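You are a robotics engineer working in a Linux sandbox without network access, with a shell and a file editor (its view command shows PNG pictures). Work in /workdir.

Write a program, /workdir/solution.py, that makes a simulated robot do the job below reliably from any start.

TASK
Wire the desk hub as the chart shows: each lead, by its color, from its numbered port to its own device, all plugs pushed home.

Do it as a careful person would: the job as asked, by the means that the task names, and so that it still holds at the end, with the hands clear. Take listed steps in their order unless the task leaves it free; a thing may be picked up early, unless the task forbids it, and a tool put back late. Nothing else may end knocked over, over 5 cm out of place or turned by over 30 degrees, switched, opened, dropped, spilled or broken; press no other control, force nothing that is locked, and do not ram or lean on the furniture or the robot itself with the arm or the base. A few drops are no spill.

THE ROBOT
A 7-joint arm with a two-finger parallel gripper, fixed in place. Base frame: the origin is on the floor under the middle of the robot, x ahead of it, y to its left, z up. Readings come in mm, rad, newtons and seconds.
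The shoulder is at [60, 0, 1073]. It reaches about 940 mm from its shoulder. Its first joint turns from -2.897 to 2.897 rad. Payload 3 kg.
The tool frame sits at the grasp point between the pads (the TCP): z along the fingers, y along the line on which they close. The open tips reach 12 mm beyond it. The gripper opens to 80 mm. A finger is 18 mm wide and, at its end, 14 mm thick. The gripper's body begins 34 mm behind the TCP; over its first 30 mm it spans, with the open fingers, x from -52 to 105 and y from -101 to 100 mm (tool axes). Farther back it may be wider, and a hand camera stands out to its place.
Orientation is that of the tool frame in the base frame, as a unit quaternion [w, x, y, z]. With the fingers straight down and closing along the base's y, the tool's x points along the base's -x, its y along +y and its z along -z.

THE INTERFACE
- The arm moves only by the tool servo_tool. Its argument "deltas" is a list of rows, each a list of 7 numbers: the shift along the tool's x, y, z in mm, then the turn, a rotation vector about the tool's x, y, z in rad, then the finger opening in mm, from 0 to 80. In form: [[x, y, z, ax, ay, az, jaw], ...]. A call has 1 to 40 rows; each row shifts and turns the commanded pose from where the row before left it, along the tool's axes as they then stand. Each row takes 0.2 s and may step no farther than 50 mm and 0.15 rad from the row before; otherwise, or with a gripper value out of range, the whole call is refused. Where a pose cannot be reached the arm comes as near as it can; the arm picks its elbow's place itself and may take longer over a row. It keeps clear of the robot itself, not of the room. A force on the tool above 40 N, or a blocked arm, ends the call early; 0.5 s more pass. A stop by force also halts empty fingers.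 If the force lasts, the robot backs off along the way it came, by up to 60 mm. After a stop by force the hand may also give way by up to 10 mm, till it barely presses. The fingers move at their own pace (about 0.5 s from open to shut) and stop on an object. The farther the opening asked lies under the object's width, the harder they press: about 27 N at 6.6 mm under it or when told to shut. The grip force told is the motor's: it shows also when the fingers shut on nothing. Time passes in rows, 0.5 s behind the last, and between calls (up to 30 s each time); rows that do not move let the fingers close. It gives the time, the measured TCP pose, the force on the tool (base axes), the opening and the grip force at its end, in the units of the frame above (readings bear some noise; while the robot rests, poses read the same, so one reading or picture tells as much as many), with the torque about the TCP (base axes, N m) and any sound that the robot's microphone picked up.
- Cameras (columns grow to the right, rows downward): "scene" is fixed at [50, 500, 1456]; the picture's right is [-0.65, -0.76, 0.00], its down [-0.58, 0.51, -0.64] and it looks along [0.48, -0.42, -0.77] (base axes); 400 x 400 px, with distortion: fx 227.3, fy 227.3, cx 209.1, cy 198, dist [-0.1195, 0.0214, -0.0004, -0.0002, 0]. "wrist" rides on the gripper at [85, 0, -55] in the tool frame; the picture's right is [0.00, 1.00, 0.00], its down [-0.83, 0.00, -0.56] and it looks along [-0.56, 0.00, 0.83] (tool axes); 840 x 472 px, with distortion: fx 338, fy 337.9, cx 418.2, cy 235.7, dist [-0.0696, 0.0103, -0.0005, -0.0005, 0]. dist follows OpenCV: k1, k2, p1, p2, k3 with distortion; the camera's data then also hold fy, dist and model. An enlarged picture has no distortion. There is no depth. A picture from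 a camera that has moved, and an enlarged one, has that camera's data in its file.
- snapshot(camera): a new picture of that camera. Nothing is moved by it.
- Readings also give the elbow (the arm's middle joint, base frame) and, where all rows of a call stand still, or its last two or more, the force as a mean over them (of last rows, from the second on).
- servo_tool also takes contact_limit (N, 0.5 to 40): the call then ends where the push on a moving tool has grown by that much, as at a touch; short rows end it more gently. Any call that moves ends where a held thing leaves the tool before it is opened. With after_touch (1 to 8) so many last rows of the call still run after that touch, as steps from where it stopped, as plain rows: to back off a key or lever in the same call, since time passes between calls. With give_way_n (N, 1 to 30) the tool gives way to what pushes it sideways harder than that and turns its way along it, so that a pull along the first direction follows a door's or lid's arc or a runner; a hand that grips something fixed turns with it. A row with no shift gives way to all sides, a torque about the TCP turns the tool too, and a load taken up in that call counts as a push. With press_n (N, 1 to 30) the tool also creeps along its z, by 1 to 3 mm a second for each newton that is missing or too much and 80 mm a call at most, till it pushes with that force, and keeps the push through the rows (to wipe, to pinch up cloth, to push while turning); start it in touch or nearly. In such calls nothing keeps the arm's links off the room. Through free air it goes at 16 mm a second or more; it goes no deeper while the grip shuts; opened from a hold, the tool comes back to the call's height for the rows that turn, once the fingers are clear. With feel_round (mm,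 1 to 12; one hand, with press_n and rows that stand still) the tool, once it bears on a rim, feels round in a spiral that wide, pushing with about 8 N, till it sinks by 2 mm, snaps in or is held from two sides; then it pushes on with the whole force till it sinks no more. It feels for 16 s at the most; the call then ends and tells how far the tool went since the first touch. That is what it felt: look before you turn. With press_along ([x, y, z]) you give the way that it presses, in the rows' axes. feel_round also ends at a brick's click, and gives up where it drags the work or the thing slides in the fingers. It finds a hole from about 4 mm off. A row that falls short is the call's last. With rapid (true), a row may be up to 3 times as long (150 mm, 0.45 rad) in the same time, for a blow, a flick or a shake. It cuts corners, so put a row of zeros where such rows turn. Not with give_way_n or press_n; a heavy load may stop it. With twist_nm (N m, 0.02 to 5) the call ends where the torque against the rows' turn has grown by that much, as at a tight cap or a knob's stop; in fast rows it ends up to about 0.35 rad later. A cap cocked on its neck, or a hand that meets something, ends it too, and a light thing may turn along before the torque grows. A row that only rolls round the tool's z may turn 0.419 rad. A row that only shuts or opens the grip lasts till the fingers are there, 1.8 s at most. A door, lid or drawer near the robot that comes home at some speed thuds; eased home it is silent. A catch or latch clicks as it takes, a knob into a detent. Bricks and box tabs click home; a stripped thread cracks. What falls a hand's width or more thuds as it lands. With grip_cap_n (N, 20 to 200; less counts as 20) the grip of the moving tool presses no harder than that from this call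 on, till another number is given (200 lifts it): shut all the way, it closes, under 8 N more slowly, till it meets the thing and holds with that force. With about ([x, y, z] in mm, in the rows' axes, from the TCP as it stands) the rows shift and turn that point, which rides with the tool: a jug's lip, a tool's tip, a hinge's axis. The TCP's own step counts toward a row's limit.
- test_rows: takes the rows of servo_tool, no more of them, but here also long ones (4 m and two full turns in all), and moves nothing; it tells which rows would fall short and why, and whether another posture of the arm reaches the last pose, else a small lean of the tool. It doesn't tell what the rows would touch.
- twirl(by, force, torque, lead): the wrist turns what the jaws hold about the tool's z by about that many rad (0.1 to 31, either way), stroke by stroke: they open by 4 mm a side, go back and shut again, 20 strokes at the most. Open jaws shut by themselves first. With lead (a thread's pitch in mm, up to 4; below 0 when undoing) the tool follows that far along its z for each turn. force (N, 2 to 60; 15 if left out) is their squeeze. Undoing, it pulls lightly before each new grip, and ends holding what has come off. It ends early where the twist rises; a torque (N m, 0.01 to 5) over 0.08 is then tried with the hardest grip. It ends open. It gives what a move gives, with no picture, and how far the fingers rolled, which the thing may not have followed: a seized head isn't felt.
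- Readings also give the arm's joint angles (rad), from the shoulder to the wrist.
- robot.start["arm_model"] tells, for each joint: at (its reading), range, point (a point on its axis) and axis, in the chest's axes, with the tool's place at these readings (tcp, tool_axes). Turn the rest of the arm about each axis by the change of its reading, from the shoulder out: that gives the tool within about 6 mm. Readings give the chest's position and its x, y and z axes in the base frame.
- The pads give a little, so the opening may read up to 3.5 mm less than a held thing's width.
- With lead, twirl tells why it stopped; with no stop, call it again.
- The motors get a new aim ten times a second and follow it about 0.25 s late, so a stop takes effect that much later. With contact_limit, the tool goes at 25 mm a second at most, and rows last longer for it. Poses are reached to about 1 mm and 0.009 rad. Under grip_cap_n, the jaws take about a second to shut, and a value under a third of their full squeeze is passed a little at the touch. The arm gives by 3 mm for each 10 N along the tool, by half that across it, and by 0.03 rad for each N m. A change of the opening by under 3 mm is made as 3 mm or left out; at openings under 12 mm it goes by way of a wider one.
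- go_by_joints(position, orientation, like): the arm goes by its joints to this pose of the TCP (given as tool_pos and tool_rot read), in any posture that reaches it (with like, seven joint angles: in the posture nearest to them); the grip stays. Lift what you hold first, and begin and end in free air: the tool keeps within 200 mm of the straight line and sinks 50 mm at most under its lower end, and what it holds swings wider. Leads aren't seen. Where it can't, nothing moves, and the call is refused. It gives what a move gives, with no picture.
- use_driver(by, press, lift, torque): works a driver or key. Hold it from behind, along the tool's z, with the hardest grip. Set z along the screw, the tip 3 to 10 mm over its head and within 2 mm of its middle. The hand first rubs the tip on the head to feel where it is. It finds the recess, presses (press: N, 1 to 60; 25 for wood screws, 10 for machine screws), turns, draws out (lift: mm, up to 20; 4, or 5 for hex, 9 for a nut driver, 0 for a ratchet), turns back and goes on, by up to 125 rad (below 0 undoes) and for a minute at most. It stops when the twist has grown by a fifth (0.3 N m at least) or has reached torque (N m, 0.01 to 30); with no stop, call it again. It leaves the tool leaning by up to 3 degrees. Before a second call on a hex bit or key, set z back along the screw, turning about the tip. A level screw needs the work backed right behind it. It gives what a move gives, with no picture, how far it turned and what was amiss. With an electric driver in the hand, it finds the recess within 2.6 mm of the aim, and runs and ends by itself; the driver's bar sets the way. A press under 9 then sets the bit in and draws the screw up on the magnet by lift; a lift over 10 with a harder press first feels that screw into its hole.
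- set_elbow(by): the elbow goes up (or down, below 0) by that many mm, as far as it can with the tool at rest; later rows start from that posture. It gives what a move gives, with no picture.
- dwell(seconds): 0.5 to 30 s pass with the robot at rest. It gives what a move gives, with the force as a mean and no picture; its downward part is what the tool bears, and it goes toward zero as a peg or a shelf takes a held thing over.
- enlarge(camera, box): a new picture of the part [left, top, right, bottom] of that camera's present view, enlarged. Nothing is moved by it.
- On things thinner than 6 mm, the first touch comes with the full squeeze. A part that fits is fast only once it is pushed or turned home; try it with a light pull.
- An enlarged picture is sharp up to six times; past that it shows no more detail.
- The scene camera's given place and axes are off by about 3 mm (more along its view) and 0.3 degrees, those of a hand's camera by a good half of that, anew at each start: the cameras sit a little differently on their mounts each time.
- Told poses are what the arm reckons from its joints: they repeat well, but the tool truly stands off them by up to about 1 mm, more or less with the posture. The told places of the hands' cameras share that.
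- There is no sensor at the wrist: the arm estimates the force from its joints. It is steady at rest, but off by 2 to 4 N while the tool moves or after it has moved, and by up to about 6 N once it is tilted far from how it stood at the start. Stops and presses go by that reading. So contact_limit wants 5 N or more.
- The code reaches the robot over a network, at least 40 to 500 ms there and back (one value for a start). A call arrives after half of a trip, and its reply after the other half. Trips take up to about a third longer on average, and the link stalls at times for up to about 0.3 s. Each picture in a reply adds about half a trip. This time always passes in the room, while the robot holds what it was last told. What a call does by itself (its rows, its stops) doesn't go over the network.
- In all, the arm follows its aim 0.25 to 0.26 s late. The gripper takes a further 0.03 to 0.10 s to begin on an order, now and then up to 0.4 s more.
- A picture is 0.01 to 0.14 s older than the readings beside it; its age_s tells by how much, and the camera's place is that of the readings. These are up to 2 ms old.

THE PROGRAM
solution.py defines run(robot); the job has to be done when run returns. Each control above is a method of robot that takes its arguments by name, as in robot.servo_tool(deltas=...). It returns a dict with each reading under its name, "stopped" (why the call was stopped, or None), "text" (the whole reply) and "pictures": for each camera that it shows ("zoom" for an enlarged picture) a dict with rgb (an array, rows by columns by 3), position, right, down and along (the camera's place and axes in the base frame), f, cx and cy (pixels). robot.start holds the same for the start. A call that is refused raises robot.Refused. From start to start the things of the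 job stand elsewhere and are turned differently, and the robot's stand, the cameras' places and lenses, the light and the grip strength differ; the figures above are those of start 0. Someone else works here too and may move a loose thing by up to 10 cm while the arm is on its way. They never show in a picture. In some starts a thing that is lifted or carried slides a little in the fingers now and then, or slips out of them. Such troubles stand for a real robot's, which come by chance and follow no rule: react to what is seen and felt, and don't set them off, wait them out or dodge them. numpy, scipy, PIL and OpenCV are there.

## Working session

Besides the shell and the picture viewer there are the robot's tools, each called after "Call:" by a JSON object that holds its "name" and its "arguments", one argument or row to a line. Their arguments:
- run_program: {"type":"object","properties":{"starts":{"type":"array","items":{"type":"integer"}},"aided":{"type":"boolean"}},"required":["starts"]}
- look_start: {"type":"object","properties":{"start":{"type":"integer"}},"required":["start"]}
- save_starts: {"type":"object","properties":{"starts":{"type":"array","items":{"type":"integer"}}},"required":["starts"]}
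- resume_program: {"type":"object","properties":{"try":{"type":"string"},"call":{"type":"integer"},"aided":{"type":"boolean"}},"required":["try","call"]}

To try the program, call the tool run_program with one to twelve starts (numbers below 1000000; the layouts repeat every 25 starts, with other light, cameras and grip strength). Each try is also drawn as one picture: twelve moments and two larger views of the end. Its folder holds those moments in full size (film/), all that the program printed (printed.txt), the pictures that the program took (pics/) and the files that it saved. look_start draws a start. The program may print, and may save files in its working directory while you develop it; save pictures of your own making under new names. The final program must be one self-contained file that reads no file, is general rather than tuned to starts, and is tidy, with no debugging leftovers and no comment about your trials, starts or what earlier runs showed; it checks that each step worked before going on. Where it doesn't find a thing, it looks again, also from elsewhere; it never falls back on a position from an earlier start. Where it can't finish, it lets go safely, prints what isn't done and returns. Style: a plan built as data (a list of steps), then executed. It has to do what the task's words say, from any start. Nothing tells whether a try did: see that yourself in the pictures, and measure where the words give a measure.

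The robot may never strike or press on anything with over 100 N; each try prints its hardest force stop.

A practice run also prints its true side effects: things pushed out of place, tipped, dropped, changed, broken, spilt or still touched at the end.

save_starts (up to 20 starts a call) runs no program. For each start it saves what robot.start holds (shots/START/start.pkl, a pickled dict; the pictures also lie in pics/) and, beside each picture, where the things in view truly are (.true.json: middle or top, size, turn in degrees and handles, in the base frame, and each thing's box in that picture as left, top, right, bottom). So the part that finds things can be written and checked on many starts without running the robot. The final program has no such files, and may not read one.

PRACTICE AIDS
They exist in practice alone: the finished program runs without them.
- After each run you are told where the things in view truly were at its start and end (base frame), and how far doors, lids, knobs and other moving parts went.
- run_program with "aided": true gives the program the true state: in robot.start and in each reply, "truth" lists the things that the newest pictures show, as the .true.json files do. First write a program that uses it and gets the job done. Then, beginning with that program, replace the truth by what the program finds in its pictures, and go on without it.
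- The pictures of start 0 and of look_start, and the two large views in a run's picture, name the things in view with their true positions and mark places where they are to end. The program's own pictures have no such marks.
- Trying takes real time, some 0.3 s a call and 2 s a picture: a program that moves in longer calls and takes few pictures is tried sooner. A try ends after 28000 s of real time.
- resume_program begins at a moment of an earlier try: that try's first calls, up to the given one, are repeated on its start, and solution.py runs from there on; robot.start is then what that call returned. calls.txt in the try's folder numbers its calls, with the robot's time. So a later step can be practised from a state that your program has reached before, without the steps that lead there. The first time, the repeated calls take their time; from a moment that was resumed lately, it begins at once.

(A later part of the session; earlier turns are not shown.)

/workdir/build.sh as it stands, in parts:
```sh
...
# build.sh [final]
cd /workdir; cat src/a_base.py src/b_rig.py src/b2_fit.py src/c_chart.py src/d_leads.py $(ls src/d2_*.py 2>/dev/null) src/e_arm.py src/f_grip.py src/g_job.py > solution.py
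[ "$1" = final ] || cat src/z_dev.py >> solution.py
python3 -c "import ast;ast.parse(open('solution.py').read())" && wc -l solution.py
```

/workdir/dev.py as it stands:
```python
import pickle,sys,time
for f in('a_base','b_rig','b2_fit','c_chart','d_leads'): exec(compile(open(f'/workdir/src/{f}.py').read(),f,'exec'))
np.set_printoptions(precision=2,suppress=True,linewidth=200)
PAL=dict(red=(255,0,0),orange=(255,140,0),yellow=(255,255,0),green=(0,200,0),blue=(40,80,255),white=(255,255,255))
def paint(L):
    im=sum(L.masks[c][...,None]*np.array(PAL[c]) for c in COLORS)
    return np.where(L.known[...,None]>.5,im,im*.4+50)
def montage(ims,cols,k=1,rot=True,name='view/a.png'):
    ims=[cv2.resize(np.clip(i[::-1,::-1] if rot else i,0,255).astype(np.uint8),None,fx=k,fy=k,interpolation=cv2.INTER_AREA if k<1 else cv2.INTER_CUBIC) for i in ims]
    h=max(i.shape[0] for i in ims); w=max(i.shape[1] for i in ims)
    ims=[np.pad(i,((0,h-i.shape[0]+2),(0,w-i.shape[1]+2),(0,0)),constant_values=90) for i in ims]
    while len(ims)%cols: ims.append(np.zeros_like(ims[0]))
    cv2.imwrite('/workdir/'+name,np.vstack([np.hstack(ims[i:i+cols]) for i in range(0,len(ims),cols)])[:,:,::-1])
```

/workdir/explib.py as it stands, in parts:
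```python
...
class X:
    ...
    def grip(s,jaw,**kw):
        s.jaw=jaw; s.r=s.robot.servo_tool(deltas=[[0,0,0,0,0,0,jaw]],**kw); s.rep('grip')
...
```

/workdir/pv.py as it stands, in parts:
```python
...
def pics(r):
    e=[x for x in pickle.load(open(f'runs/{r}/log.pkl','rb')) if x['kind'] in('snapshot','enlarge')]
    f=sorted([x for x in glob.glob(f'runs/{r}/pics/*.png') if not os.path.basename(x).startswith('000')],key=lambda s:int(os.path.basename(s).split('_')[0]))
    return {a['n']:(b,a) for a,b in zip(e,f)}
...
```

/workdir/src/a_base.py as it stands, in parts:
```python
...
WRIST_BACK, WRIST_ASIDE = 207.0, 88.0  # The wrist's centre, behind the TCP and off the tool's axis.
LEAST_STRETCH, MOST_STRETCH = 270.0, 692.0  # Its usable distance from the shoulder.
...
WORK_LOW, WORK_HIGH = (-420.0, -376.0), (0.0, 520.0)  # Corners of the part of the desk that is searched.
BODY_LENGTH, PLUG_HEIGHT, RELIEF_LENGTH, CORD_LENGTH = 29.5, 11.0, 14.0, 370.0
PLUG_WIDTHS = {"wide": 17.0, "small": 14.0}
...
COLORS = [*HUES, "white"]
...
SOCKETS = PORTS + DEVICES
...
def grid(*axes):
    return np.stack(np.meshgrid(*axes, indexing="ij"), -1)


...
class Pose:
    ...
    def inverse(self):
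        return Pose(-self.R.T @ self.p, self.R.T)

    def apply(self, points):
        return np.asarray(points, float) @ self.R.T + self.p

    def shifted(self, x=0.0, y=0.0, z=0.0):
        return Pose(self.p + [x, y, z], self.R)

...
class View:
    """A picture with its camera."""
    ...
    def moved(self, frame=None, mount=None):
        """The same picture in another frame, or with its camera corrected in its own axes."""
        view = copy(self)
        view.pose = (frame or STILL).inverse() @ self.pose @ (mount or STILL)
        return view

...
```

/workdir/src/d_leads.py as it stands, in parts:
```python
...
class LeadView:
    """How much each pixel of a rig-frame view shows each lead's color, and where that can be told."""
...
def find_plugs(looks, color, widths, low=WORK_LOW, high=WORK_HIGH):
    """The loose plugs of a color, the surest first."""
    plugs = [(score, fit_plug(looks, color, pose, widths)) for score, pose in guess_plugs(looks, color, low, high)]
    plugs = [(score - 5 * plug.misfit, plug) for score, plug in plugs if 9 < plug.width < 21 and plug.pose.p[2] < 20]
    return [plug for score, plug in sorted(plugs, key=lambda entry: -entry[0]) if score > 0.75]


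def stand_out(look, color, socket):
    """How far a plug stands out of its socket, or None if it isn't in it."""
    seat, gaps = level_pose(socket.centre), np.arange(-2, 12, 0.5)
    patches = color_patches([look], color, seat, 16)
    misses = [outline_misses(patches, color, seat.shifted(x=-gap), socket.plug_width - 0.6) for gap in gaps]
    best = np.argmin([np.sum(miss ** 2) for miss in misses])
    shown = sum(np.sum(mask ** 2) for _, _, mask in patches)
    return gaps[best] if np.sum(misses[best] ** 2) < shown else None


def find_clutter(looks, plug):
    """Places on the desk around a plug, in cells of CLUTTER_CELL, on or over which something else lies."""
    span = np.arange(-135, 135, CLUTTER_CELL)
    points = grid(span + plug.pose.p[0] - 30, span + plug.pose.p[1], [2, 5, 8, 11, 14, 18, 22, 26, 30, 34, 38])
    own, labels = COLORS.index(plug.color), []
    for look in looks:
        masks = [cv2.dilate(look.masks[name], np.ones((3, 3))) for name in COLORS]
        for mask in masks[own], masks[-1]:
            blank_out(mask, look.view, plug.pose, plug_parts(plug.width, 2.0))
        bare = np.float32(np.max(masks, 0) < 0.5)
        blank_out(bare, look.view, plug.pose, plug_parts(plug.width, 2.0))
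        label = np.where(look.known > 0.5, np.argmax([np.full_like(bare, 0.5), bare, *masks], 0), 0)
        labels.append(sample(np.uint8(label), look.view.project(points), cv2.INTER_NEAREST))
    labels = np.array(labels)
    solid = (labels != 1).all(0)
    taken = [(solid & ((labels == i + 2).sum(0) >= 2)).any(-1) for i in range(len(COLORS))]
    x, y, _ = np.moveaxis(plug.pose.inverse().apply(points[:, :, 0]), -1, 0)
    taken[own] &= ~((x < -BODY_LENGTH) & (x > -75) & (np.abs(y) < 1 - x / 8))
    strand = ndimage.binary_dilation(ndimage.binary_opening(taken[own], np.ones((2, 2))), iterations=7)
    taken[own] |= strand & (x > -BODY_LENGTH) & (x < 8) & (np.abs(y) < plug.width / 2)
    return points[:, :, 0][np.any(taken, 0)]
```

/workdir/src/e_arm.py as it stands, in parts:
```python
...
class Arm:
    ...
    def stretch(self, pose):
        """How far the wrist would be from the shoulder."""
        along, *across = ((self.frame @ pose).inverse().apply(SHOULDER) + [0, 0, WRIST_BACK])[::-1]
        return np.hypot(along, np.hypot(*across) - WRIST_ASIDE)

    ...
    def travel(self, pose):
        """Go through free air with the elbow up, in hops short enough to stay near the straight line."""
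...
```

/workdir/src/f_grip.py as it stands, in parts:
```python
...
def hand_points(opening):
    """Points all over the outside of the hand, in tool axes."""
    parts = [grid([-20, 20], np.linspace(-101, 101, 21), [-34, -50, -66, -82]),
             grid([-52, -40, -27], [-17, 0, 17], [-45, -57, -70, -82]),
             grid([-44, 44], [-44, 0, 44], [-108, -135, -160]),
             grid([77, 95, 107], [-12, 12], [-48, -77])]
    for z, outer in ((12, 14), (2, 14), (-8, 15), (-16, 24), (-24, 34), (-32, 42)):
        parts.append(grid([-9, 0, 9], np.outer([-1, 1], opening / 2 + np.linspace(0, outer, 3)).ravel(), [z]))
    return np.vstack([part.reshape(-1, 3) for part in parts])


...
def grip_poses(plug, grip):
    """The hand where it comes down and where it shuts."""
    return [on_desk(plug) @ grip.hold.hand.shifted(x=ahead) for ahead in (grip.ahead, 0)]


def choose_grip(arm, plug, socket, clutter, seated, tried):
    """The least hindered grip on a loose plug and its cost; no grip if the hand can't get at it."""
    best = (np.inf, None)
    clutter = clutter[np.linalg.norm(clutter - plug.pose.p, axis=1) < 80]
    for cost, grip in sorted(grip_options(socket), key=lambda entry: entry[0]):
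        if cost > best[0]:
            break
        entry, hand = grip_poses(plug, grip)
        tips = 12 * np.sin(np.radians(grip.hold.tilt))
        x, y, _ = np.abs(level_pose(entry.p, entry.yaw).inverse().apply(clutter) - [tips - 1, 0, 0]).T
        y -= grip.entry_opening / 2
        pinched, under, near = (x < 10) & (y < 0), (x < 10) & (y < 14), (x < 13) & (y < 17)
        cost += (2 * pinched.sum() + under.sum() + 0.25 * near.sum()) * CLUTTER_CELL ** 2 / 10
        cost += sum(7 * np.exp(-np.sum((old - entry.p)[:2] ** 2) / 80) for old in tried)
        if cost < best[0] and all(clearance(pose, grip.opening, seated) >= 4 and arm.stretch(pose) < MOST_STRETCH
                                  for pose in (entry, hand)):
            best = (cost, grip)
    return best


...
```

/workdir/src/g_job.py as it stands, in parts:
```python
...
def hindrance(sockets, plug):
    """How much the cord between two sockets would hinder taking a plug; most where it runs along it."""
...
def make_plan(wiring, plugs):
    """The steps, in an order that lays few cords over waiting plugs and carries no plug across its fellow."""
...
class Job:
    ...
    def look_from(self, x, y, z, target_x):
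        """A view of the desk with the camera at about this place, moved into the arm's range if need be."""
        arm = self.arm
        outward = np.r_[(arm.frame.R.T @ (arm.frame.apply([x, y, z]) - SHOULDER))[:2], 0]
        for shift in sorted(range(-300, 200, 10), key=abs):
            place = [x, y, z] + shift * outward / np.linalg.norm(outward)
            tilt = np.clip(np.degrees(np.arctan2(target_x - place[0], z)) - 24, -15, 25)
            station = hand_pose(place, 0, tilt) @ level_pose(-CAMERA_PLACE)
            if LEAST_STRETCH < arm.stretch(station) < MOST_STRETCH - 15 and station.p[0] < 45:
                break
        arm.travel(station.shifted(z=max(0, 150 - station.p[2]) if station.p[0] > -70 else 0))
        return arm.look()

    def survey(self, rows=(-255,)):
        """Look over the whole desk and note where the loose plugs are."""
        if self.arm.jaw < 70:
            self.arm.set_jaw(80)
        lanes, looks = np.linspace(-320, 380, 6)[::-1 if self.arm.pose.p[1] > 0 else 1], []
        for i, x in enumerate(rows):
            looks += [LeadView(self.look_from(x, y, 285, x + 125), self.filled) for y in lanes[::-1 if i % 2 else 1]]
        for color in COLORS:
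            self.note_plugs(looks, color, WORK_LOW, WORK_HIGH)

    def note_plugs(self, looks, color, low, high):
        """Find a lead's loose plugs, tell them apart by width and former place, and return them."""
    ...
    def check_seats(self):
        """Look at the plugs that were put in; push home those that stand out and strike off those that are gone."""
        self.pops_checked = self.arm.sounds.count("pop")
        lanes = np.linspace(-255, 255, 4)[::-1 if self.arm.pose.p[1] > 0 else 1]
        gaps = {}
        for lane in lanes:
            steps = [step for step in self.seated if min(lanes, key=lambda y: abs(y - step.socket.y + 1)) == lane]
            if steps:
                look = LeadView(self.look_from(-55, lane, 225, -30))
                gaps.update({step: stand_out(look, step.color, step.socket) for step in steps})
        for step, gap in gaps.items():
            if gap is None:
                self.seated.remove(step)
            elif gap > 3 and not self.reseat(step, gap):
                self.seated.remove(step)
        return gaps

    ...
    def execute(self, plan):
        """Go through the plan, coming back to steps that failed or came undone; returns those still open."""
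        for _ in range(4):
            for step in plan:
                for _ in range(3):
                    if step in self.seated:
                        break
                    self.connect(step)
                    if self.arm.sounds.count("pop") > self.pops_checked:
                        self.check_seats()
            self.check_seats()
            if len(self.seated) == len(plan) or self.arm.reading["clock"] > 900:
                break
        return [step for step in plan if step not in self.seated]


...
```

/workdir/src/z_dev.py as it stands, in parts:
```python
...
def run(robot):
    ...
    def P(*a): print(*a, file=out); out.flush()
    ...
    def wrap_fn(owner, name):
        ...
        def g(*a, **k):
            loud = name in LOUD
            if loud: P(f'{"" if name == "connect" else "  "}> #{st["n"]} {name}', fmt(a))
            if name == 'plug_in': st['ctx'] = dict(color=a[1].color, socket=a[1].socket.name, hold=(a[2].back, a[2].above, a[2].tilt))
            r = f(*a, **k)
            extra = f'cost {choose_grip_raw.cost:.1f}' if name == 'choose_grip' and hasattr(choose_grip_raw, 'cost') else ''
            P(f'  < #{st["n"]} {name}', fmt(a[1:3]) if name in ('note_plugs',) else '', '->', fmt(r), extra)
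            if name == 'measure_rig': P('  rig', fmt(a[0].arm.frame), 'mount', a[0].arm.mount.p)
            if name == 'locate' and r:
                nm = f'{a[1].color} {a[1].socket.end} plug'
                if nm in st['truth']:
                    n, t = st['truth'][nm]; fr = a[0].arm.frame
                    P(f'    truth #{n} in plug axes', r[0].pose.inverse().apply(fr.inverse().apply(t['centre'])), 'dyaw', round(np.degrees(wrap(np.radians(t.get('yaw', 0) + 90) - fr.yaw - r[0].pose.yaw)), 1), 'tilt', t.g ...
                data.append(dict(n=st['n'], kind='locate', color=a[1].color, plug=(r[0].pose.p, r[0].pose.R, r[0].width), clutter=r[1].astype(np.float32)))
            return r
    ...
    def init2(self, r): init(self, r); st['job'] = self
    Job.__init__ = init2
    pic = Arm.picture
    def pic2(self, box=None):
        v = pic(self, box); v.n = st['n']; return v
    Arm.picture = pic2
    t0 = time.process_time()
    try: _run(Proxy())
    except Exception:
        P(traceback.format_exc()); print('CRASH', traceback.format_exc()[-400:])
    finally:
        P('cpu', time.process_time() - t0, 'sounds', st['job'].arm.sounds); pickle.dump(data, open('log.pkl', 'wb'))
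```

```bash
cd /workdir && python3 - <<'E'
p='src/g_job.py'; s=open(p).read()
s=s.replace('''            if LEAST_STRETCH < arm.stretch(station) < MOST_STRETCH - 15 and station.p[0] < 45:
                break
        arm.travel(station.shifted(z=max(0, 150 - station.p[2]) if station.p[0] > -70 else 0))
''','''            station = station.shifted(z=max(0, 155 - station.p[2]) if station.p[0] > -70 else 0)
            short_of_chart = station.apply([[0, 0, 0], [0, 0, -WRIST_BACK]])[:, 0].max() < 15
            if short_of_chart and LEAST_STRETCH < arm.stretch(station) < MOST_STRETCH - 15:
                break
        arm.travel(station)
''').replace("285, x + 125)","285, x + 100)")
open(p,'w').write(s)
s=open('dev.py').read()
s=s.replace("for f in('a_base','b_rig','b2_fit','c_chart','d_leads'): exec(compile(open(f'/workdir/src/{f}.py').read(),f,'exec'))",
"import glob,os,json\nfor f in sorted(glob.glob('/workdir/src/[a-g]*.py'),key=lambda f:f.replace('2_','~')): exec(compile(open(f).read(),f,'exec'))")
s+='''
import pv
_P={}
def entry(run,n):
    if run not in _P: _P[run]=pv.pics(run)
    return _P[run][n]
def view_of(run,n):
    f,e=entry(run,n); d=json.load(open(f[:-4]+'.json')); d['rgb']=cv2.imread(f)[:,:,::-1]
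    return View(d).moved(Pose(*e['frame']),Pose(*e['mount']))
class FakeArm(Arm):
    def __init__(self,frame): self.frame=frame
SOCK={s.name:s for s in SOCKETS}
WIRING={c:(SOCK[f'port {i+1}'],SOCK[d]) for i,(c,d) in enumerate(zip('red white yellow green blue orange'.split(),'DRIVE LIGHT CARDS MIC FAN VIDEO'.split()))}
def draw_clutter(plug,clutter,grip=None,label='',k=1.5):
    im=np.zeros((260,260,3),np.uint8)+60; p=plug.pose.apply([-15,0,0])
    f=lambda q:(int(130-(q[1]-p[1])*k),int(130-(q[0]-p[0])*k))
    for q in clutter: cv2.circle(im,f(q),1,(255,255,255),-1)
    w=plug.width; poly=lambda pts,c:cv2.polylines(im,[np.array([f(q) for q in pts])],True,c,1)
    poly(plug.pose.apply([[0,w/2,0],[0,-w/2,0],[-29.5,-w/2,0],[-29.5,w/2,0]]),(255,0,0))
    if grip:
        for pose,o,c in zip(grip_poses(plug,grip),(grip.entry_opening,grip.opening),((0,255,0),(0,200,255))):
            for sg in(-1,1): poly(pose.apply([[a,sg*b,12] for a,b in((-9,o/2),(9,o/2),(9,o/2+14),(-9,o/2+14))]),c)
    cv2.putText(im,label,(4,16),0,.45,(255,255,0),1); return im
'''
open('dev.py','w').write(s)
E
cat runs/010_start0/pics/003_wrist.json | head -c 600; echo; cat > t1.py <<'E'
exec(open('/workdir/dev.py').read())
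ims=[]
for run,n,color,end,seated in [('17',63,'orange','small',['port 6']),('17',81,'orange','small',['port 6']),('17',100,'orange','small',['port 6']),('17',141,'white','wide',['port 6','LIGHT']),('17',388,'green','wide',['MIC']),('17',407,'green','wide',['MIC']),('0',220,'red','small',['port 1','port 3','CARDS','port 6']),('17',320,'red','small',['port 1','port 3','CARDS','port 6','LIGHT']),('17',276,'red','wide',['port 3','CARDS','port 6','LIGHT']),('0',178,'red','wide',['port 3','CARDS','port 6'])]:
    r='010_start'+run; entry(r,min(pv.pics(r))); loc=[e for e in pickle.load(open(f'runs/{r}/log.pkl','rb')) if e['kind']=='locate']
    e=min(loc,key=lambda e:abs(e['n']-n)); n=e['n']; ns=sorted(m for m in _P[r] if m<=n)[-3:]
    seated=[SOCK[s] for s in seated]; t0=time.time()
    looks=[LeadView(view_of(r,m),seated) for m in ns]; p=e['plug'][0]
    plugs=find_plugs(looks,color,[PLUG_WIDTHS[end]],np.maximum(p[:2]-60,WORK_LOW),np.minimum(p[:2]+60,WORK_HIGH))
    if not plugs: print(n,'none'); continue
    plug=min(plugs,key=lambda q:np.linalg.norm(q.pose.p-p)); t1=time.time(); cl=find_clutter(looks,plug); t2=time.time()
    sock=[s for s in WIRING[color] if s.end==end][0]
    cost,g=choose_grip(FakeArm(Pose(*entry(r,n)[1]['frame'])),plug,sock,cl,seated,[])
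    print(n,plug.pose.p,round(np.degrees(plug.pose.yaw)),round(plug.width,1),round(plug.misfit,3),round(cost,1),g and (g.hold.back,g.hold.tilt,round(np.degrees(g.hold.yaw)),g.ahead,round(g.opening),g.final),'t',np.array([t1-t0,t2-t1,time.time()-t2]))
    ims.append(draw_clutter(plug,cl,g,f'{run}:{n} {cost:.1f}'))
montage(ims,5,1,False)
for r in ('010_start0','010_start17'):
    ns=[m for m in sorted(_P[r]) if 20<m<35][-6:]; looks=[LeadView(view_of(r,m)) for m in ns]
    j=Job.__new__(Job); j.plugs={}; j.seated=set()
    for c in COLORS: j.note_plugs(looks,c,WORK_LOW,WORK_HIGH)
    print([s.color[0]+s.socket.end[0] for s in make_plan(WIRING,j.plugs)],{(a[0],b[0]):round(float(v),1) for a,b in permutations(WIRING,2) if (v:=sum(hindrance(WIRING[a],p) for (c,_),p in j.plugs.items() if c==b))>.1})
for r,n,L in (('010_start17',139,[('white','LIGHT'),('yellow','CARDS'),('orange','port 6')]),('010_start17',212,[('white','LIGHT'),('yellow','CARDS'),('red','DRIVE')]),('010_start0',216,[('red','port 1'),('yellow','port 3'),('yellow','CARDS'),('white','port 2'),('white','LIGHT')])):
    look=LeadView(view_of(r,n)); print([(c,s,stand_out(look,c,SOCK[s])) for c,s in L])
E
python3 t1.py
```

```text
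63 [-15.69 -84.01   6.  ] 11 14.9 0.039 2.2 (20, 25, -12, 0, 32, np.True_) t [0.48 0.13 0.05]
81 [ -61.12 -116.46    5.03] 57 14.6 0.03 4.6 (31, 20, -12, 0, 27, np.True_) t [0.41 0.1  0.09]
100 [-92.08 -72.12   5.68] 19 15.1 0.06 4.8 (20, 20, 0, 40, 28, np.True_) t [0.36 0.09 0.07]
141 [-50.01 196.85   5.46] 38 17.1 0.01 16.2 (28, 20, -12, -28, 26, np.True_) t [0.4  0.11 0.79]
388 [-132.32 -279.64    5.28] -58 16.4 0.004 0.2 (20, 20, 0, 0, 31, np.True_) t [0.37 0.09 0.02]
407 [-188.95 -341.95    7.18] -75 15.0 0.02 0.2 (20, 20, 0, 0, 31, np.True_) t [0.39 0.09 0.03]
220 [-54.33  79.83   6.62] -18 14.4 0.057 10.4 (24, 29, 12, -10, 32, np.True_) t [0.37 0.09 0.12]
319 [-88.65  59.25   5.75] 3 14.7 0.063 32.5 (31, 25, 0, -28, 19, np.True_) t [0.34 0.09 0.22]
276 [-101.39   17.72    5.21] 16 17.4 0.004 6.7 (31, 20, 24, 0, 33, np.True_) t [0.42 0.09 0.14]
178 [-71.99  22.54   5.14] -17 17.0 0.006 12.8 (31, 20, 0, -28, 22, np.True_) t [0.46 0.1  0.3 ]
['rs', 'rw', 'os', 'ow', 'ww', 'ws', 'yw', 'ys', 'gw', 'gs', 'bw', 'bs'] {('r', 'w'): 2.2, ('r', 'y'): 1.7, ('w', 'r'): 2.3, ('y', 'r'): 3.4, ('y', 'w'): 3.2, ('g', 'r'): 0.2, ('g', 'b'): 2.3, ('g', 'o'): 1.8, ('b', 'g'): 2.5, ('b', 'o'): 2.8, ('o', 'g'): 1.0, ('o', 'b'): 3.0}
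['rs', 'rw', 'bs', 'bw', 'os', 'ow', 'ww', 'ws', 'yw', 'ys', 'gw', 'gs'] {('r', 'y'): 2.4, ('w', 'r'): 3.1, ('y', 'r'): 2.8, ('y', 'w'): 2.7, ('y', 'o'): 0.2, ('g', 'r'): 0.5, ('g', 'b'): 2.6, ('g', 'o'): 2.8, ('b', 'g'): 0.8, ('b', 'o'): 2.2, ('o', 'g'): 0.8, ('o', 'b'): 3.7}
[('white', 'LIGHT', np.float64(4.0)), ('yellow', 'CARDS', None), ('orange', 'port 6', np.float64(2.0))]
[('white', 'LIGHT', np.float64(2.5)), ('yellow', 'CARDS', np.float64(1.0)), ('red', 'DRIVE', None)]
[('red', 'port 1', np.float64(3.0)), ('yellow', 'port 3', np.float64(3.0)), ('yellow', 'CARDS', np.float64(4.0)), ('white', 'port 2', np.float64(8.5)), ('white', 'LIGHT', None)]cat: runs/010_start0/pics/003_wrist.json: No such file or directory
```

View /workdir/view/a.png

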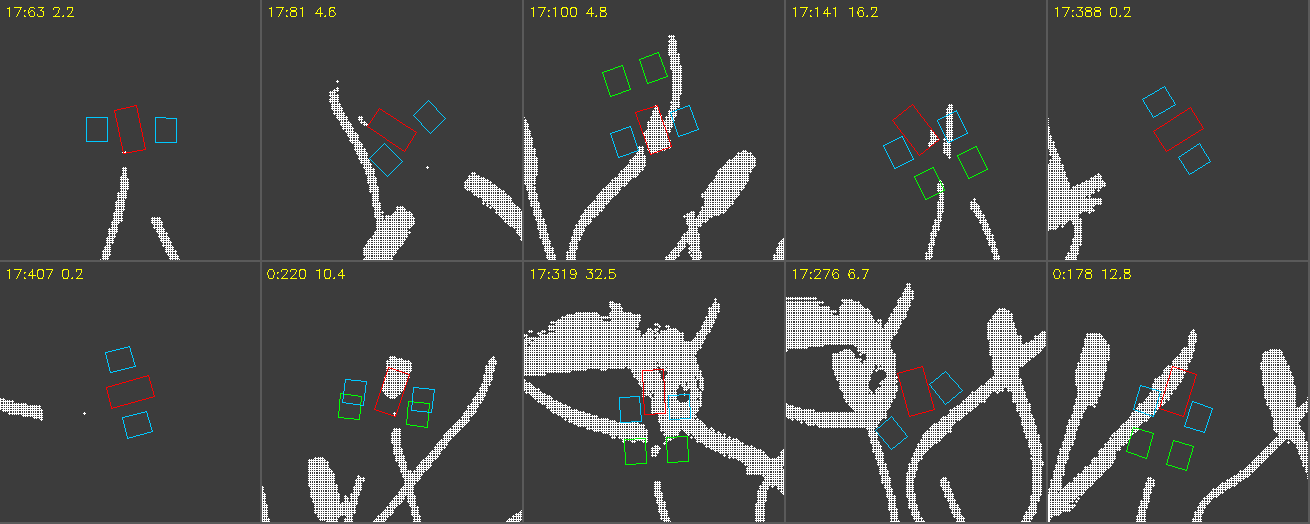

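```bash
cd /workdir && python3 - <<'E'
p='src/f_grip.py'; s=open(p).read()
s=s.replace('''        parts.append(grid([-9, 0, 9], np.outer([-1, 1], opening / 2 + np.linspace(0, outer, 3)).ravel(), [z]))
''','''        parts.append(grid([-9, 0, 9], np.linspace(-1, 1, 9) * (opening / 2 + outer), [z]))
''').replace("Points all over the outside of the hand, in tool axes.","Points all over the hand and between its fingers, in tool axes.")
s=s.replace("for pose in (entry, hand)):","for pose in (hand, entry, entry.shifted(z=15), entry.shifted(z=30))):")
open(p,'w').write(s)
p='src/d_leads.py'; s=open(p).read()
s=s.replace('''    taken = [(solid & ((labels == i + 2).sum(0) >= 2)).any(-1) for i in range(len(COLORS))]
    x, y, _ = np.moveaxis(plug.pose.inverse().apply(points[:, :, 0]), -1, 0)
    taken[own] &= ~((x < -BODY_LENGTH) & (x > -75) & (np.abs(y) < 1 - x / 8))
''','''    taken = np.array([solid & ((labels == i + 2).sum(0) >= 2) for i in range(len(COLORS))])
    x, y, _ = np.moveaxis(plug.pose.inverse().apply(points[:, :, 0]), -1, 0)
    taken[own, (x < -BODY_LENGTH) & (x > -75) & (np.abs(y) < 1 - x / 8), :5] = False
    taken = taken.any(-1)
''')
s=s.replace('''    shown = sum(np.sum(mask ** 2) for _, _, mask in patches)
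    return gaps[best] if np.sum(misses[best] ** 2) < shown else None
''','''    shown = sum(np.sum(mask ** 2) for _, _, mask in patches)
    return gaps[best] if np.sum(misses[best] ** 2) < 0.6 * shown else None
''')
open(p,'w').write(s)
p='src/g_job.py'; s=open(p).read()
s=s.replace("elif gap > 3 and","elif gap > 6 and").replace(''' or self.arm.reading["clock"] > 900''','')
open(p,'w').write(s)
p='src/z_dev.py'; s=open(p).read()
s=s.replace("            if loud: P(","            if name == 'connect' and a[0].arm.reading['clock'] > 1000: raise TimeoutError('dev time limit')\n            if loud: P(")
s=s.replace("    except Exception:\n","    except TimeoutError: print('DEV TIME LIMIT', [str(s) for s in st['job'].seated].__len__())\n    except Exception:\n")
s=s.replace("'pop','snap'","")
s=s.replace("'sounds', st['job'].arm.sounds)","'sounds', ''.join(x[0] for x in st['job'].arm.sounds))")
open(p,'w').write(s)
E
./build.sh; python3 t1.py | head -4
```

```text
1234 solution.py
63 [-15.69 -84.01   6.  ] 11 14.9 0.039 31.1 (44, 14, 0, 0, 14, False) t [0.46 0.11 1.28]
81 [ -61.12 -116.46    5.03] 57 14.6 0.03 4.6 (31, 20, -12, 0, 27, np.True_) t [0.4 0.1 0.1]
100 [-92.08 -72.12   5.68] 19 15.1 0.06 4.8 (20, 20, 0, 40, 28, np.True_) t [0.38 0.11 0.09]
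141 [-50.01 196.85   5.46] 38 17.1 0.01 29.6 (20, 25, -24, 0, 38, np.True_) t [0.38 0.09 1.  ]
```

Call:
{"name": "run_program", "arguments": {
  "starts": [0,1,2,3,4,5,6,7,8,9,10,17],
  "aided": true
}}

```text
start 0: the program ran to its end; ended at 1056 s after 720 calls; force stops 0; side effects: none; picture: runs/011_start0/film.png
truly, at the start (base frame, mm): red lead middle [448.0, 278.0, 743.0]; red wide plug middle [567.0, 308.0, 745.0], turned -63.0 degrees; red small plug middle [538.0, 361.0, 745.0], turned -63.0 degrees; yellow lead middle [272.0, 464.0, 742.0]; yellow wide plug middle [396.0, 464.0, 745.0], turned -76.0 degrees; yellow small plug middle [380.0, 522.0, 745.0], turned -76.0 degrees; white lead middle [370.0, 258.0, 743.0]; white wide plug middle [459.0, 344.0, 746.0], turned -32.0 degrees; white small plug middle [408.0, 376.0, 745.0], turned -32.0 degrees; green lead middle [700.0, 22.0, 742.0]; green wide plug middle [800.0, 102.0, 745.0], turned -81.0 degrees; green small plug middle [808.0, 42.0, 745.0], turned -81.0 degrees; orange lead middle [615.0, 176.0, 742.0]; orange wide plug middle [647.0, 295.0, 745.0], turned -29.0 degrees; orange small plug middle [699.0, 265.0, 745.0], turned -29.0 degrees; blue lead middle [616.0, 36.0, 742.0]
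truly, at the end (base frame, mm): red lead middle [473.0, 422.0, 768.0]; red wide plug middle [577.0, 399.0, 775.0], turned -44.0 degrees; yellow lead middle [469.0, 360.0, 757.0]; yellow wide plug middle [625.0, 352.0, 776.0], turned -45.0 degrees; yellow small plug middle [457.0, 516.0, 776.0], turned -43.0 degrees; white lead middle [482.0, 363.0, 761.0]; white wide plug middle [601.0, 376.0, 776.0], turned -46.0 degrees; white small plug middle [520.0, 457.0, 776.0], turned -45.0 degrees; green lead middle [628.0, 201.0, 750.0]; green wide plug middle [647.0, 328.0, 775.0], turned -48.0 degrees; green small plug middle [757.0, 173.0, 747.0], turned -123.0 degrees; orange lead middle [673.0, 143.0, 754.0]; orange wide plug middle [697.0, 278.0, 775.0], turned -43.0 degrees; orange small plug middle [812.0, 161.0, 775.0], turned -53.0 degrees; blue lead middle [701.0, 104.0, 754.0]; blue wide plug middle [595.0, 228.0, 751.0], turned -28.0 degrees
DEV TIME LIMIT 9

start 1: the program ran to its end; ended at 665 s after 364 calls; force stops 0; side effects: none; picture: runs/011_start1/film.png
truly, at the start (base frame, mm): red lead middle [451.0, 287.0, 742.0]; red wide plug middle [568.0, 327.0, 745.0], turned -57.0 degrees; red small plug middle [535.0, 376.0, 745.0], turned -57.0 degrees; yellow lead middle [282.0, 380.0, 742.0]; yellow wide plug middle [393.0, 435.0, 745.0], turned -49.0 degrees; yellow small plug middle [353.0, 480.0, 745.0], turned -49.0 degrees; white lead middle [411.0, 170.0, 740.0]; white wide plug middle [518.0, 235.0, 745.0], turned -43.0 degrees; white small plug middle [472.0, 277.0, 746.0], turned -47.0 degrees; green lead middle [711.0, -43.0, 742.0]; green wide plug middle [752.0, 73.0, 745.0], turned -34.0 degrees; green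 small plug middle [801.0, 39.0, 745.0], turned -34.0 degrees; orange lead middle [598.0, 144.0, 742.0]; orange wide plug middle [620.0, 265.0, 745.0], turned -23.0 degrees; orange small plug middle [671.0, 241.0, 745.0], turned -34.0 degrees; blue lead middle [645.0, 135.0, 744.0]
truly, at the end (base frame, mm): red lead middle [453.0, 454.0, 756.0]; red wide plug middle [612.0, 435.0, 776.0], turned -45.0 degrees; red small plug middle [430.0, 615.0, 776.0], turned -45.0 degrees; yellow lead middle [503.0, 396.0, 761.0]; yellow wide plug middle [660.0, 387.0, 776.0], turned -46.0 degrees; yellow small plug middle [492.0, 553.0, 776.0], turned -44.0 degrees; white lead middle [511.0, 371.0, 757.0]; white wide plug middle [636.0, 411.0, 776.0], turned -45.0 degrees; white small plug middle [555.0, 492.0, 776.0], turned -45.0 degrees; green lead middle [655.0, 231.0, 757.0]; green wide plug middle [684.0, 363.0, 776.0], turned -45.0 degrees; green small plug middle [788.0, 257.0, 776.0], turned -45.0 degrees; orange lead middle [719.0, 171.0, 754.0]; orange wide plug middle [732.0, 315.0, 776.0], turned -44.0 degrees; orange small plug middle [850.0, 195.0, 776.0], turned -45.0 degrees; blue lead middle [746.0, 173.0, 759.0]
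All six leads are plugged in.

start 2: the program ran to its end; ended at 797 s after 553 calls; force stops 0; side effects: none; picture: runs/011_start2/film.png
truly, at the start (base frame, mm): red lead middle [506.0, 181.0, 742.0]; red wide plug middle [606.0, 253.0, 745.0], turned -40.0 degrees; red small plug middle [559.0, 291.0, 745.0], turned -40.0 degrees; yellow lead middle [334.0, 457.0, 742.0]; yellow wide plug middle [443.0, 515.0, 745.0], turned -48.0 degrees; yellow small plug middle [402.0, 559.0, 745.0], turned -48.0 degrees; white lead middle [406.0, 345.0, 742.0]; white wide plug middle [526.0, 376.0, 745.0], turned -61.0 degrees; white small plug middle [498.0, 429.0, 745.0], turned -61.0 degrees; green lead middle [700.0, -129.0, 743.0]; green wide plug middle [723.0, -8.0, 745.0], turned -24.0 degrees; green small plug middle [777.0, -35.0, 746.0], turned -26.0 degrees; orange lead middle [632.0, 158.0, 742.0]; orange wide plug middle [696.0, 263.0, 745.0], turned -45.0 degrees; orange small plug middle [738.0, 220.0, 745.0], turned -45.0 degrees; blue lead middle [764.0, -20.0, 742.0]
truly, at the end (base frame, mm): red lead middle [460.0, 378.0, 757.0]; red wide plug middle [612.0, 364.0, 776.0], turned -45.0 degrees; red small plug middle [431.0, 543.0, 776.0], turned -41.0 degrees; yellow lead middle [499.0, 355.0, 752.0]; yellow wide plug middle [660.0, 316.0, 775.0], turned -45.0 degrees; yellow small plug middle [419.0, 533.0, 745.0], turned 18.0 degrees; white lead middle [501.0, 321.0, 755.0]; white wide plug middle [636.0, 340.0, 776.0], turned -46.0 degrees; white small plug middle [555.0, 421.0, 776.0], turned -45.0 degrees; green lead middle [667.0, 150.0, 758.0]; green wide plug middle [684.0, 292.0, 776.0], turned -44.0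 degrees; green small plug middle [788.0, 186.0, 776.0], turned -44.0 degrees; orange lead middle [705.0, 124.0, 767.0]; orange wide plug middle [732.0, 244.0, 776.0], turned -45.0 degrees; orange small plug middle [850.0, 125.0, 776.0], turned -46.0 degrees; blue lead middle [785.0, 81.0, 771.0]
Not done: blue lead into port 5; yellow lead into CARDS

start 3: the program ran to its end; ended at 707 s after 434 calls; force stops 0; side effects: none; picture: runs/011_start3/film.png
truly, at the start (base frame, mm): red lead middle [180.0, 414.0, 743.0]; red wide plug middle [238.0, 527.0, 745.0], turned -19.0 degrees; red small plug middle [181.0, 530.0, 745.0], turned -17.0 degrees; yellow lead middle [-22.0, 460.0, 742.0]; yellow wide plug middle [12.0, 579.0, 745.0], turned -2.0 degrees; yellow small plug middle [-48.0, 580.0, 745.0], turned -2.0 degrees; white lead middle [109.0, 437.0, 742.0]; white wide plug middle [112.0, 562.0, 745.0], turned 11.0 degrees; white small plug middle [54.0, 547.0, 745.0], turned 13.0 degrees; green lead middle [608.0, 419.0, 742.0]; green wide plug middle [539.0, 521.0, 745.0], turned 20.0 degrees; green small plug middle [596.0, 540.0, 745.0], turned 20.0 degrees; orange lead middle [323.0, 395.0, 742.0]; orange wide plug middle [281.0, 511.0, 745.0], turned 6.0 degrees; orange small plug middle [341.0, 516.0, 745.0], turned 6.0 degrees; blue lead middle [422.0, 483.0, 742.0]
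truly, at the end (base frame, mm): red lead middle [67.0, 557.0, 771.0]; red wide plug middle [175.0, 640.0, 775.0], turned 0.0 degrees; red small plug middle [-81.0, 639.0, 776.0], turned 0.0 degrees; yellow lead middle [115.0, 541.0, 761.0]; yellow wide plug middle [243.0, 640.0, 776.0], turned -1.0 degrees; yellow small plug middle [7.0, 639.0, 776.0], turned 0.0 degrees; white lead middle [134.0, 528.0, 756.0]; white wide plug middle [209.0, 640.0, 776.0], turned -1.0 degrees; white small plug middle [95.0, 641.0, 776.0], turned 0.0 degrees; green lead middle [350.0, 526.0, 758.0]; green wide plug middle [277.0, 640.0, 776.0], turned 0.0 degrees; green small plug middle [425.0, 639.0, 776.0], turned 0.0 degrees; orange lead middle [429.0, 527.0, 757.0]; orange wide plug middle [346.0, 640.0, 776.0], turned 0.0 degrees; orange small plug middle [513.0, 639.0, 776.0], turned 0.0 degrees; blue lead middle [457.0, 549.0, 756.0]
All six leads are plugged in.

start 4: the program ran to its end; ended at 1002 s after 681 calls; force stops 0; side effects: none; picture: runs/011_start4/film.png
truly, at the start (base frame, mm): red lead middle [464.0, 192.0, 742.0]; red wide plug middle [540.0, 289.0, 745.0], turned -24.0 degrees; red small plug middle [485.0, 313.0, 745.0], turned -24.0 degrees; yellow lead middle [235.0, 506.0, 742.0]; yellow wide plug middle [357.0, 490.0, 745.0], turned -83.0 degrees; yellow small plug middle [349.0, 550.0, 745.0], turned -83.0 degrees; white lead middle [309.0, 342.0, 742.0]; white wide plug middle [418.0, 400.0, 745.0], turned -48.0 degrees; white small plug middle [379.0, 445.0, 745.0], turned -48.0 degrees; green lead middle [673.0, -34.0, 742.0]; green wide plug middle [764.0, 48.0, 745.0], turned -62.0 degrees; green small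 plug middle [791.0, -6.0, 745.0], turned -62.0 degrees; orange lead middle [539.0, 99.0, 742.0]; orange wide plug middle [572.0, 218.0, 745.0], turned -29.0 degrees; orange small plug middle [624.0, 187.0, 745.0], turned -29.0 degrees; blue lead middle [571.0, 21.0, 742.0]
truly, at the end (base frame, mm): red lead middle [388.0, 379.0, 758.0]; red wide plug middle [541.0, 364.0, 775.0], turned -45.0 degrees; red small plug middle [360.0, 544.0, 776.0], turned -43.0 degrees; yellow lead middle [431.0, 356.0, 753.0]; yellow wide plug middle [589.0, 316.0, 776.0], turned -45.0 degrees; yellow small plug middle [361.0, 536.0, 745.0], turned 14.0 degrees; white lead middle [431.0, 322.0, 755.0]; white wide plug middle [565.0, 340.0, 776.0], turned -45.0 degrees; white small plug middle [484.0, 420.0, 776.0], turned -45.0 degrees; green lead middle [665.0, 115.0, 756.0]; green wide plug middle [614.0, 292.0, 777.0], turned -44.0 degrees; blue wide plug middle [638.0, 268.0, 776.0], turned -45.0 degrees; wiring chart middle [763.0, 401.0, 912.0], turned -46.0 degrees
DEV TIME LIMIT 10

start 5: the program ran to its end; ended at 1018 s after 813 calls; force stops 0; side effects: none; picture: runs/011_start5/film.png
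truly, at the start (base frame, mm): red lead middle [459.0, 274.0, 742.0]; red wide plug middle [574.0, 316.0, 745.0], turned -58.0 degrees; red small plug middle [541.0, 364.0, 745.0], turned -51.0 degrees; yellow lead middle [305.0, 415.0, 742.0]; yellow wide plug middle [378.0, 514.0, 745.0], turned -22.0 degrees; yellow small plug middle [322.0, 536.0, 745.0], turned -22.0 degrees; white lead middle [398.0, 274.0, 744.0]; white wide plug middle [461.0, 381.0, 745.0], turned -16.0 degrees; white small plug middle [403.0, 398.0, 745.0], turned -15.0 degrees; green lead middle [693.0, -65.0, 742.0]; green wide plug middle [714.0, 57.0, 745.0], turned -24.0 degrees; green small plug middle [768.0, 32.0, 745.0], turned -24.0 degrees; orange lead middle [482.0, 143.0, 742.0]; orange wide plug middle [566.0, 234.0, 745.0], turned -57.0 degrees; orange small plug middle [598.0, 183.0, 745.0], turned -57.0 degrees; blue lead middle [576.0, 60.0, 742.0]
truly, at the end (base frame, mm): red lead middle [418.0, 411.0, 745.0]; red wide plug middle [587.0, 335.0, 745.0], turned -103.0 degrees; yellow lead middle [390.0, 417.0, 747.0]; white lead middle [476.0, 339.0, 752.0]; white wide plug middle [601.0, 374.0, 775.0], turned -42.0 degrees; green lead middle [619.0, 195.0, 758.0]; green wide plug middle [649.0, 328.0, 776.0], turned -45.0 degrees; green small plug middle [753.0, 222.0, 776.0], turned -45.0 degrees; orange lead middle [676.0, 141.0, 757.0]; orange wide plug middle [697.0, 279.0, 776.0], turned -45.0 degrees; orange small plug middle [815.0, 160.0, 776.0], turned -45.0 degrees; blue lead middle [712.0, 137.0, 757.0]; blue wide plug middle [673.0, 303.0, 776.0], turned -45.0 degrees; blue small plug middle [878.0, 99.0, 776.0], turned -45.0 degrees; wiring chart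 middle [773.0, 442.0, 912.0], turned -42.0 degrees
DEV TIME LIMIT 9

start 6: the program ran to its end; ended at 690 s after 365 calls; force stops 0; side effects: none; picture: runs/011_start6/film.png
truly, at the start (base frame, mm): red lead middle [325.0, 460.0, 742.0]; red wide plug middle [359.0, 579.0, 745.0], turned -2.0 degrees; red small plug middle [299.0, 580.0, 745.0], turned -2.0 degrees; yellow lead middle [77.0, 313.0, 742.0]; yellow wide plug middle [121.0, 428.0, 745.0], turned -7.0 degrees; yellow small plug middle [61.0, 434.0, 745.0], turned -7.0 degrees; white lead middle [234.0, 338.0, 742.0]; white wide plug middle [221.0, 461.0, 745.0], turned 20.0 degrees; white small plug middle [164.0, 441.0, 745.0], turned 20.0 degrees; green lead middle [580.0, 309.0, 743.0]; green wide plug middle [613.0, 423.0, 746.0], turned -33.0 degrees; green small plug middle [667.0, 400.0, 745.0], turned -31.0 degrees; orange lead middle [422.0, 349.0, 742.0]; orange wide plug middle [374.0, 463.0, 745.0], turned 9.0 degrees; orange small plug middle [434.0, 471.0, 745.0], turned 9.0 degrees; blue lead middle [532.0, 401.0, 743.0]
truly, at the end (base frame, mm): red lead middle [183.0, 506.0, 762.0]; red wide plug middle [274.0, 590.0, 776.0], turned -1.0 degrees; red small plug middle [22.0, 588.0, 776.0], turned 9.0 degrees; yellow lead middle [226.0, 486.0, 761.0]; yellow wide plug middle [343.0, 590.0, 776.0], turned 0.0 degrees; yellow small plug middle [107.0, 589.0, 776.0], turned 1.0 degrees; white lead middle [247.0, 474.0, 757.0]; white wide plug middle [309.0, 590.0, 776.0], turned -1.0 degrees; white small plug middle [195.0, 591.0, 776.0], turned 1.0 degrees; green lead middle [482.0, 492.0, 766.0]; green wide plug middle [377.0, 590.0, 776.0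], turned 1.0 degrees; green small plug middle [525.0, 589.0, 776.0], turned 0.0 degrees; orange lead middle [485.0, 503.0, 758.0]; orange wide plug middle [445.0, 590.0, 776.0], turned 0.0 degrees; orange small plug middle [613.0, 589.0, 776.0], turned -2.0 degrees; blue lead middle [548.0, 500.0, 759.0]
All six leads are plugged in.

start 7: the program ran to its end; ended at 1010 s after 486 calls; force stops 1, the hardest at 55 N; side effects: blue lead is still touched; picture: runs/011_start7/film.png
truly, at the start (base frame, mm): red lead middle [240.0, 510.0, 742.0]; red wide plug middle [290.0, 629.0, 745.0], turned 12.0 degrees; red small plug middle [231.0, 616.0, 745.0], turned 12.0 degrees; yellow lead middle [-29.0, 503.0, 742.0]; yellow wide plug middle [13.0, 620.0, 745.0], turned -5.0 degrees; yellow small plug middle [-47.0, 624.0, 745.0], turned -5.0 degrees; white lead middle [28.0, 427.0, 742.0]; white wide plug middle [123.0, 505.0, 745.0], turned -37.0 degrees; white small plug middle [75.0, 541.0, 745.0], turned -37.0 degrees; green lead middle [579.0, 451.0, 742.0]; green wide plug middle [552.0, 572.0, 745.0], turned -1.0 degrees; green small plug middle [612.0, 569.0, 745.0], turned -1.0 degrees; orange lead middle [282.0, 437.0, 742.0]; orange wide plug middle [291.0, 560.0, 745.0], turned -18.0 degrees; orange small plug middle [347.0, 540.0, 745.0], turned -18.0 degrees; blue lead middle [423.0, 511.0, 742.0]
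truly, at the end (base frame, mm): red lead middle [101.0, 495.0, 752.0]; red wide plug middle [175.0, 640.0, 776.0], turned 0.0 degrees; red small plug middle [-44.0, 521.0, 749.0], turned 52.0 degrees; yellow lead middle [126.0, 536.0, 761.0]; yellow wide plug middle [243.0, 640.0, 776.0], turned 0.0 degrees; yellow small plug middle [7.0, 639.0, 776.0], turned 0.0 degrees; white lead middle [148.0, 525.0, 753.0]; white wide plug middle [209.0, 640.0, 775.0], turned -2.0 degrees; white small plug middle [95.0, 641.0, 776.0], turned 0.0 degrees; green lead middle [391.0, 517.0, 770.0]; green wide plug middle [278.0, 640.0, 776.0], turned 0.0 degrees; green small plug middle [560.0, 518.0, 758.0], turned -28.0 degrees; orange lead middle [425.0, 527.0, 779.0]; orange wide plug middle [345.0, 640.0, 776.0], turned 0.0 degrees; orange small plug middle [513.0, 639.0, 776.0], turned 0.0 degrees; blue lead middle [465.0, 555.0, 788.0]
DEV TIME LIMIT 10

start 8: the program ran to its end; ended at 1006 s after 716 calls; force stops 0; side effects: none; picture: runs/011_start8/film.png
truly, at the start (base frame, mm): red lead middle [205.0, -377.0, 744.0]; red wide plug middle [250.0, -484.0, 745.0], turned -149.0 degrees; red small plug middle [301.0, -452.0, 745.0], turned -149.0 degrees; yellow lead middle [417.0, -214.0, 742.0]; yellow wide plug middle [455.0, -332.0, 745.0], turned -148.0 degrees; yellow small plug middle [505.0, -299.0, 745.0], turned -148.0 degrees; white lead middle [110.0, -354.0, 742.0]; white wide plug middle [212.0, -424.0, 745.0], turned -111.0 degrees; white small plug middle [233.0, -368.0, 745.0], turned -111.0 degrees; orange lead middle [161.0, -473.0, 742.0]; orange wide plug middle [252.0, -562.0, 745.0], turned -158.0 degrees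; blue lead middle [56.0, -591.0, 744.0]; wiring chart middle [437.0, -672.0, 912.0], turned -129.0 degrees
truly, at the end (base frame, mm): red lead middle [346.0, -349.0, 756.0]; red wide plug middle [329.0, -506.0, 776.0], turned -136.0 degrees; red small plug middle [509.0, -324.0, 776.0], turned -134.0 degrees; yellow lead middle [320.0, -392.0, 752.0]; yellow wide plug middle [281.0, -554.0, 776.0], turned -136.0 degrees; yellow small plug middle [497.0, -312.0, 745.0], turned -72.0 degrees; white lead middle [261.0, -409.0, 755.0]; white wide plug middle [305.0, -530.0, 776.0], turned -135.0 degrees; green lead middle [112.0, -571.0, 757.0]; green wide plug middle [257.0, -578.0, 776.0], turned -135.0 degrees; green small plug middle [151.0, -682.0, 776.0], turned -135.0 degrees; orange lead middle [209.0, -546.0, 770.0]; orange wide plug middle [209.0, -625.0, 776.0], turned -137.0 degrees; orange small plug middle [198.0, -558.0, 757.0], turned 131.0 degrees; blue lead middle [76.0, -635.0, 757.0]; blue wide plug middle [232.0, -603.0, 776.0], turned -131.0 degrees
DEV TIME LIMIT 10

start 9: the program ran to its end; ended at 1001 s after 802 calls; force stops 1, the hardest at 40 N; side effects: none; picture: runs/011_start9/film.png
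truly, at the start (base frame, mm): red lead middle [207.0, 403.0, 742.0]; red wide plug middle [228.0, 524.0, 745.0], turned 4.0 degrees; red small plug middle [168.0, 519.0, 745.0], turned 4.0 degrees; yellow lead middle [-81.0, 428.0, 742.0]; yellow wide plug middle [9.0, 513.0, 745.0], turned -32.0 degrees; yellow small plug middle [-43.0, 544.0, 745.0], turned -32.0 degrees; white lead middle [57.0, 363.0, 742.0]; white wide plug middle [148.0, 447.0, 745.0], turned -33.0 degrees; white small plug middle [97.0, 480.0, 745.0], turned -33.0 degrees; green lead middle [529.0, 463.0, 743.0]; green wide plug middle [553.0, 584.0, 745.0], turned -26.0 degrees; green small plug middle [607.0, 557.0, 745.0], turned -27.0 degrees; orange lead middle [324.0, 395.0, 742.0]; orange wide plug middle [288.0, 513.0, 745.0], turned 3.0 degrees; orange small plug middle [348.0, 515.0, 745.0], turned 3.0 degrees; blue lead middle [480.0, 354.0, 743.0]
truly, at the end (base frame, mm): red lead middle [49.0, 491.0, 758.0]; red wide plug middle [175.0, 590.0, 777.0], turned 0.0 degrees; red small plug middle [-81.0, 589.0, 776.0], turned 0.0 degrees; yellow lead middle [121.0, 488.0, 755.0]; yellow wide plug middle [241.0, 590.0, 775.0], turned -4.0 degrees; yellow small plug middle [8.0, 589.0, 776.0], turned 2.0 degrees; white lead middle [144.0, 506.0, 760.0]; white wide plug middle [67.0, 544.0, 758.0], turned 130.0 degrees; white small plug middle [95.0, 591.0, 776.0], turned 0.0 degrees; green lead middle [490.0, 490.0, 751.0]; green wide plug middle [552.0, 584.0, 745.0], turned -37.0 degrees; green small plug middle [425.0, 589.0, 776.0], turned 0.0 degrees; orange lead middle [458.0, 484.0, 760.0]; orange wide plug middle [346.0, 590.0, 776.0], turned 2.0 degrees; orange small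 plug middle [513.0, 589.0, 776.0], turned 0.0 degrees; blue lead middle [456.0, 499.0, 758.0]
DEV TIME LIMIT 10

start 10: the program ran to its end; ended at 284 s after 282 calls; force stops 0; side effects: none; picture: runs/011_start10/film.png
truly, at the start (base frame, mm): red lead middle [189.0, 395.0, 742.0]; red wide plug middle [244.0, 506.0, 745.0], turned -12.0 degrees; red small plug middle [185.0, 518.0, 745.0], turned -12.0 degrees; yellow lead middle [-18.0, 469.0, 742.0]; yellow wide plug middle [9.0, 590.0, 745.0], turned 1.0 degrees; yellow small plug middle [-50.0, 587.0, 745.0], turned 1.0 degrees; white lead middle [67.0, 494.0, 742.0]; white wide plug middle [123.0, 604.0, 745.0], turned -13.0 degrees; white small plug middle [65.0, 618.0, 745.0], turned -13.0 degrees; green lead middle [544.0, 438.0, 742.0]; green wide plug middle [519.0, 559.0, 745.0], turned -2.0 degrees; green small plug middle [579.0, 555.0, 745.0], turned -2.0 degrees; orange lead middle [267.0, 496.0, 742.0]; orange wide plug middle [250.0, 622.0, 745.0], turned -34.0 degrees; orange small plug middle [299.0, 588.0, 745.0], turned -34.0 degrees; blue lead middle [483.0, 502.0, 742.0]
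truly, at the end (base frame, mm): red lead middle [189.0, 395.0, 742.0]; red wide plug middle [244.0, 506.0, 745.0], turned -12.0 degrees; red small plug middle [185.0, 518.0, 745.0], turned -12.0 degrees; yellow lead middle [-18.0, 469.0, 742.0]; yellow wide plug middle [9.0, 590.0, 745.0], turned 1.0 degrees; yellow small plug middle [-50.0, 587.0, 745.0], turned 1.0 degrees; white lead middle [67.0, 494.0, 742.0]; white wide plug middle [123.0, 604.0, 745.0], turned -13.0 degrees; white small plug middle [65.0, 618.0, 745.0], turned -13.0 degrees; green lead middle [544.0, 438.0, 742.0]; green wide plug middle [519.0, 559.0, 745.0], turned -2.0 degrees; green small plug middle [579.0, 555.0, 745.0], turned -2.0 degrees; orange lead middle [267.0, 496.0, 742.0]; orange wide plug middle [250.0, 622.0, 745.0], turned -34.0 degrees; orange small plug middle [299.0, 588.0, 745.0], turned -34.0 degrees; blue lead middle [483.0, 502.0, 742.0]
Not done: the hub or its chart was not found; no lead is plugged in.

start 17: the program ran to its end; ended at 1003 s after 670 calls; force stops 0; side effects: none; picture: runs/011_start17/film.png
truly, at the start (base frame, mm): red lead middle [308.0, 414.0, 744.0]; red wide plug middle [297.0, 539.0, 745.0], turned 15.0 degrees; yellow lead middle [-6.0, 488.0, 742.0]; white lead middle [50.0, 494.0, 744.0]; green lead middle [554.0, 390.0, 742.0]; green wide plug middle [579.0, 511.0, 745.0], turned -26.0 degrees; green small plug middle [632.0, 483.0, 745.0], turned -26.0 degrees; orange lead middle [389.0, 504.0, 746.0]; orange wide plug middle [338.0, 613.0, 745.0], turned 12.0 degrees; orange small plug middle [397.0, 625.0, 745.0], turned 12.0 degrees; blue lead middle [386.0, 398.0, 742.0]; blue wide plug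 middle [435.0, 511.0, 745.0], turned -37.0 degrees; blue small plug middle [483.0, 475.0, 745.0], turned -37.0 degrees
truly, at the end (base frame, mm): red lead middle [114.0, 546.0, 758.0]; red wide plug middle [225.0, 640.0, 776.0], turned 0.0 degrees; yellow lead middle [160.0, 542.0, 753.0]; yellow wide plug middle [293.0, 640.0, 776.0], turned -1.0 degrees; yellow small plug middle [53.0, 636.0, 765.0], turned -16.0 degrees; white lead middle [181.0, 529.0, 754.0]; white wide plug middle [259.0, 640.0, 776.0], turned 0.0 degrees; white small plug middle [145.0, 641.0, 776.0], turned 0.0 degrees; green lead middle [414.0, 532.0, 760.0]; green wide plug middle [328.0, 639.0, 775.0], turned 1.0 degrees; green small plug middle [473.0, 638.0, 776.0], turned -6.0 degrees; orange lead middle [464.0, 530.0, 757.0]; orange wide plug middle [395.0, 640.0, 776.0], turned 0.0 degrees; orange small plug middle [563.0, 639.0, 776.0], turned 0.0 degrees; blue lead middle [508.0, 548.0, 755.0]; blue wide plug middle [451.0, 625.0, 747.0], turned -59.0 degrees
DEV TIME LIMIT 10
```

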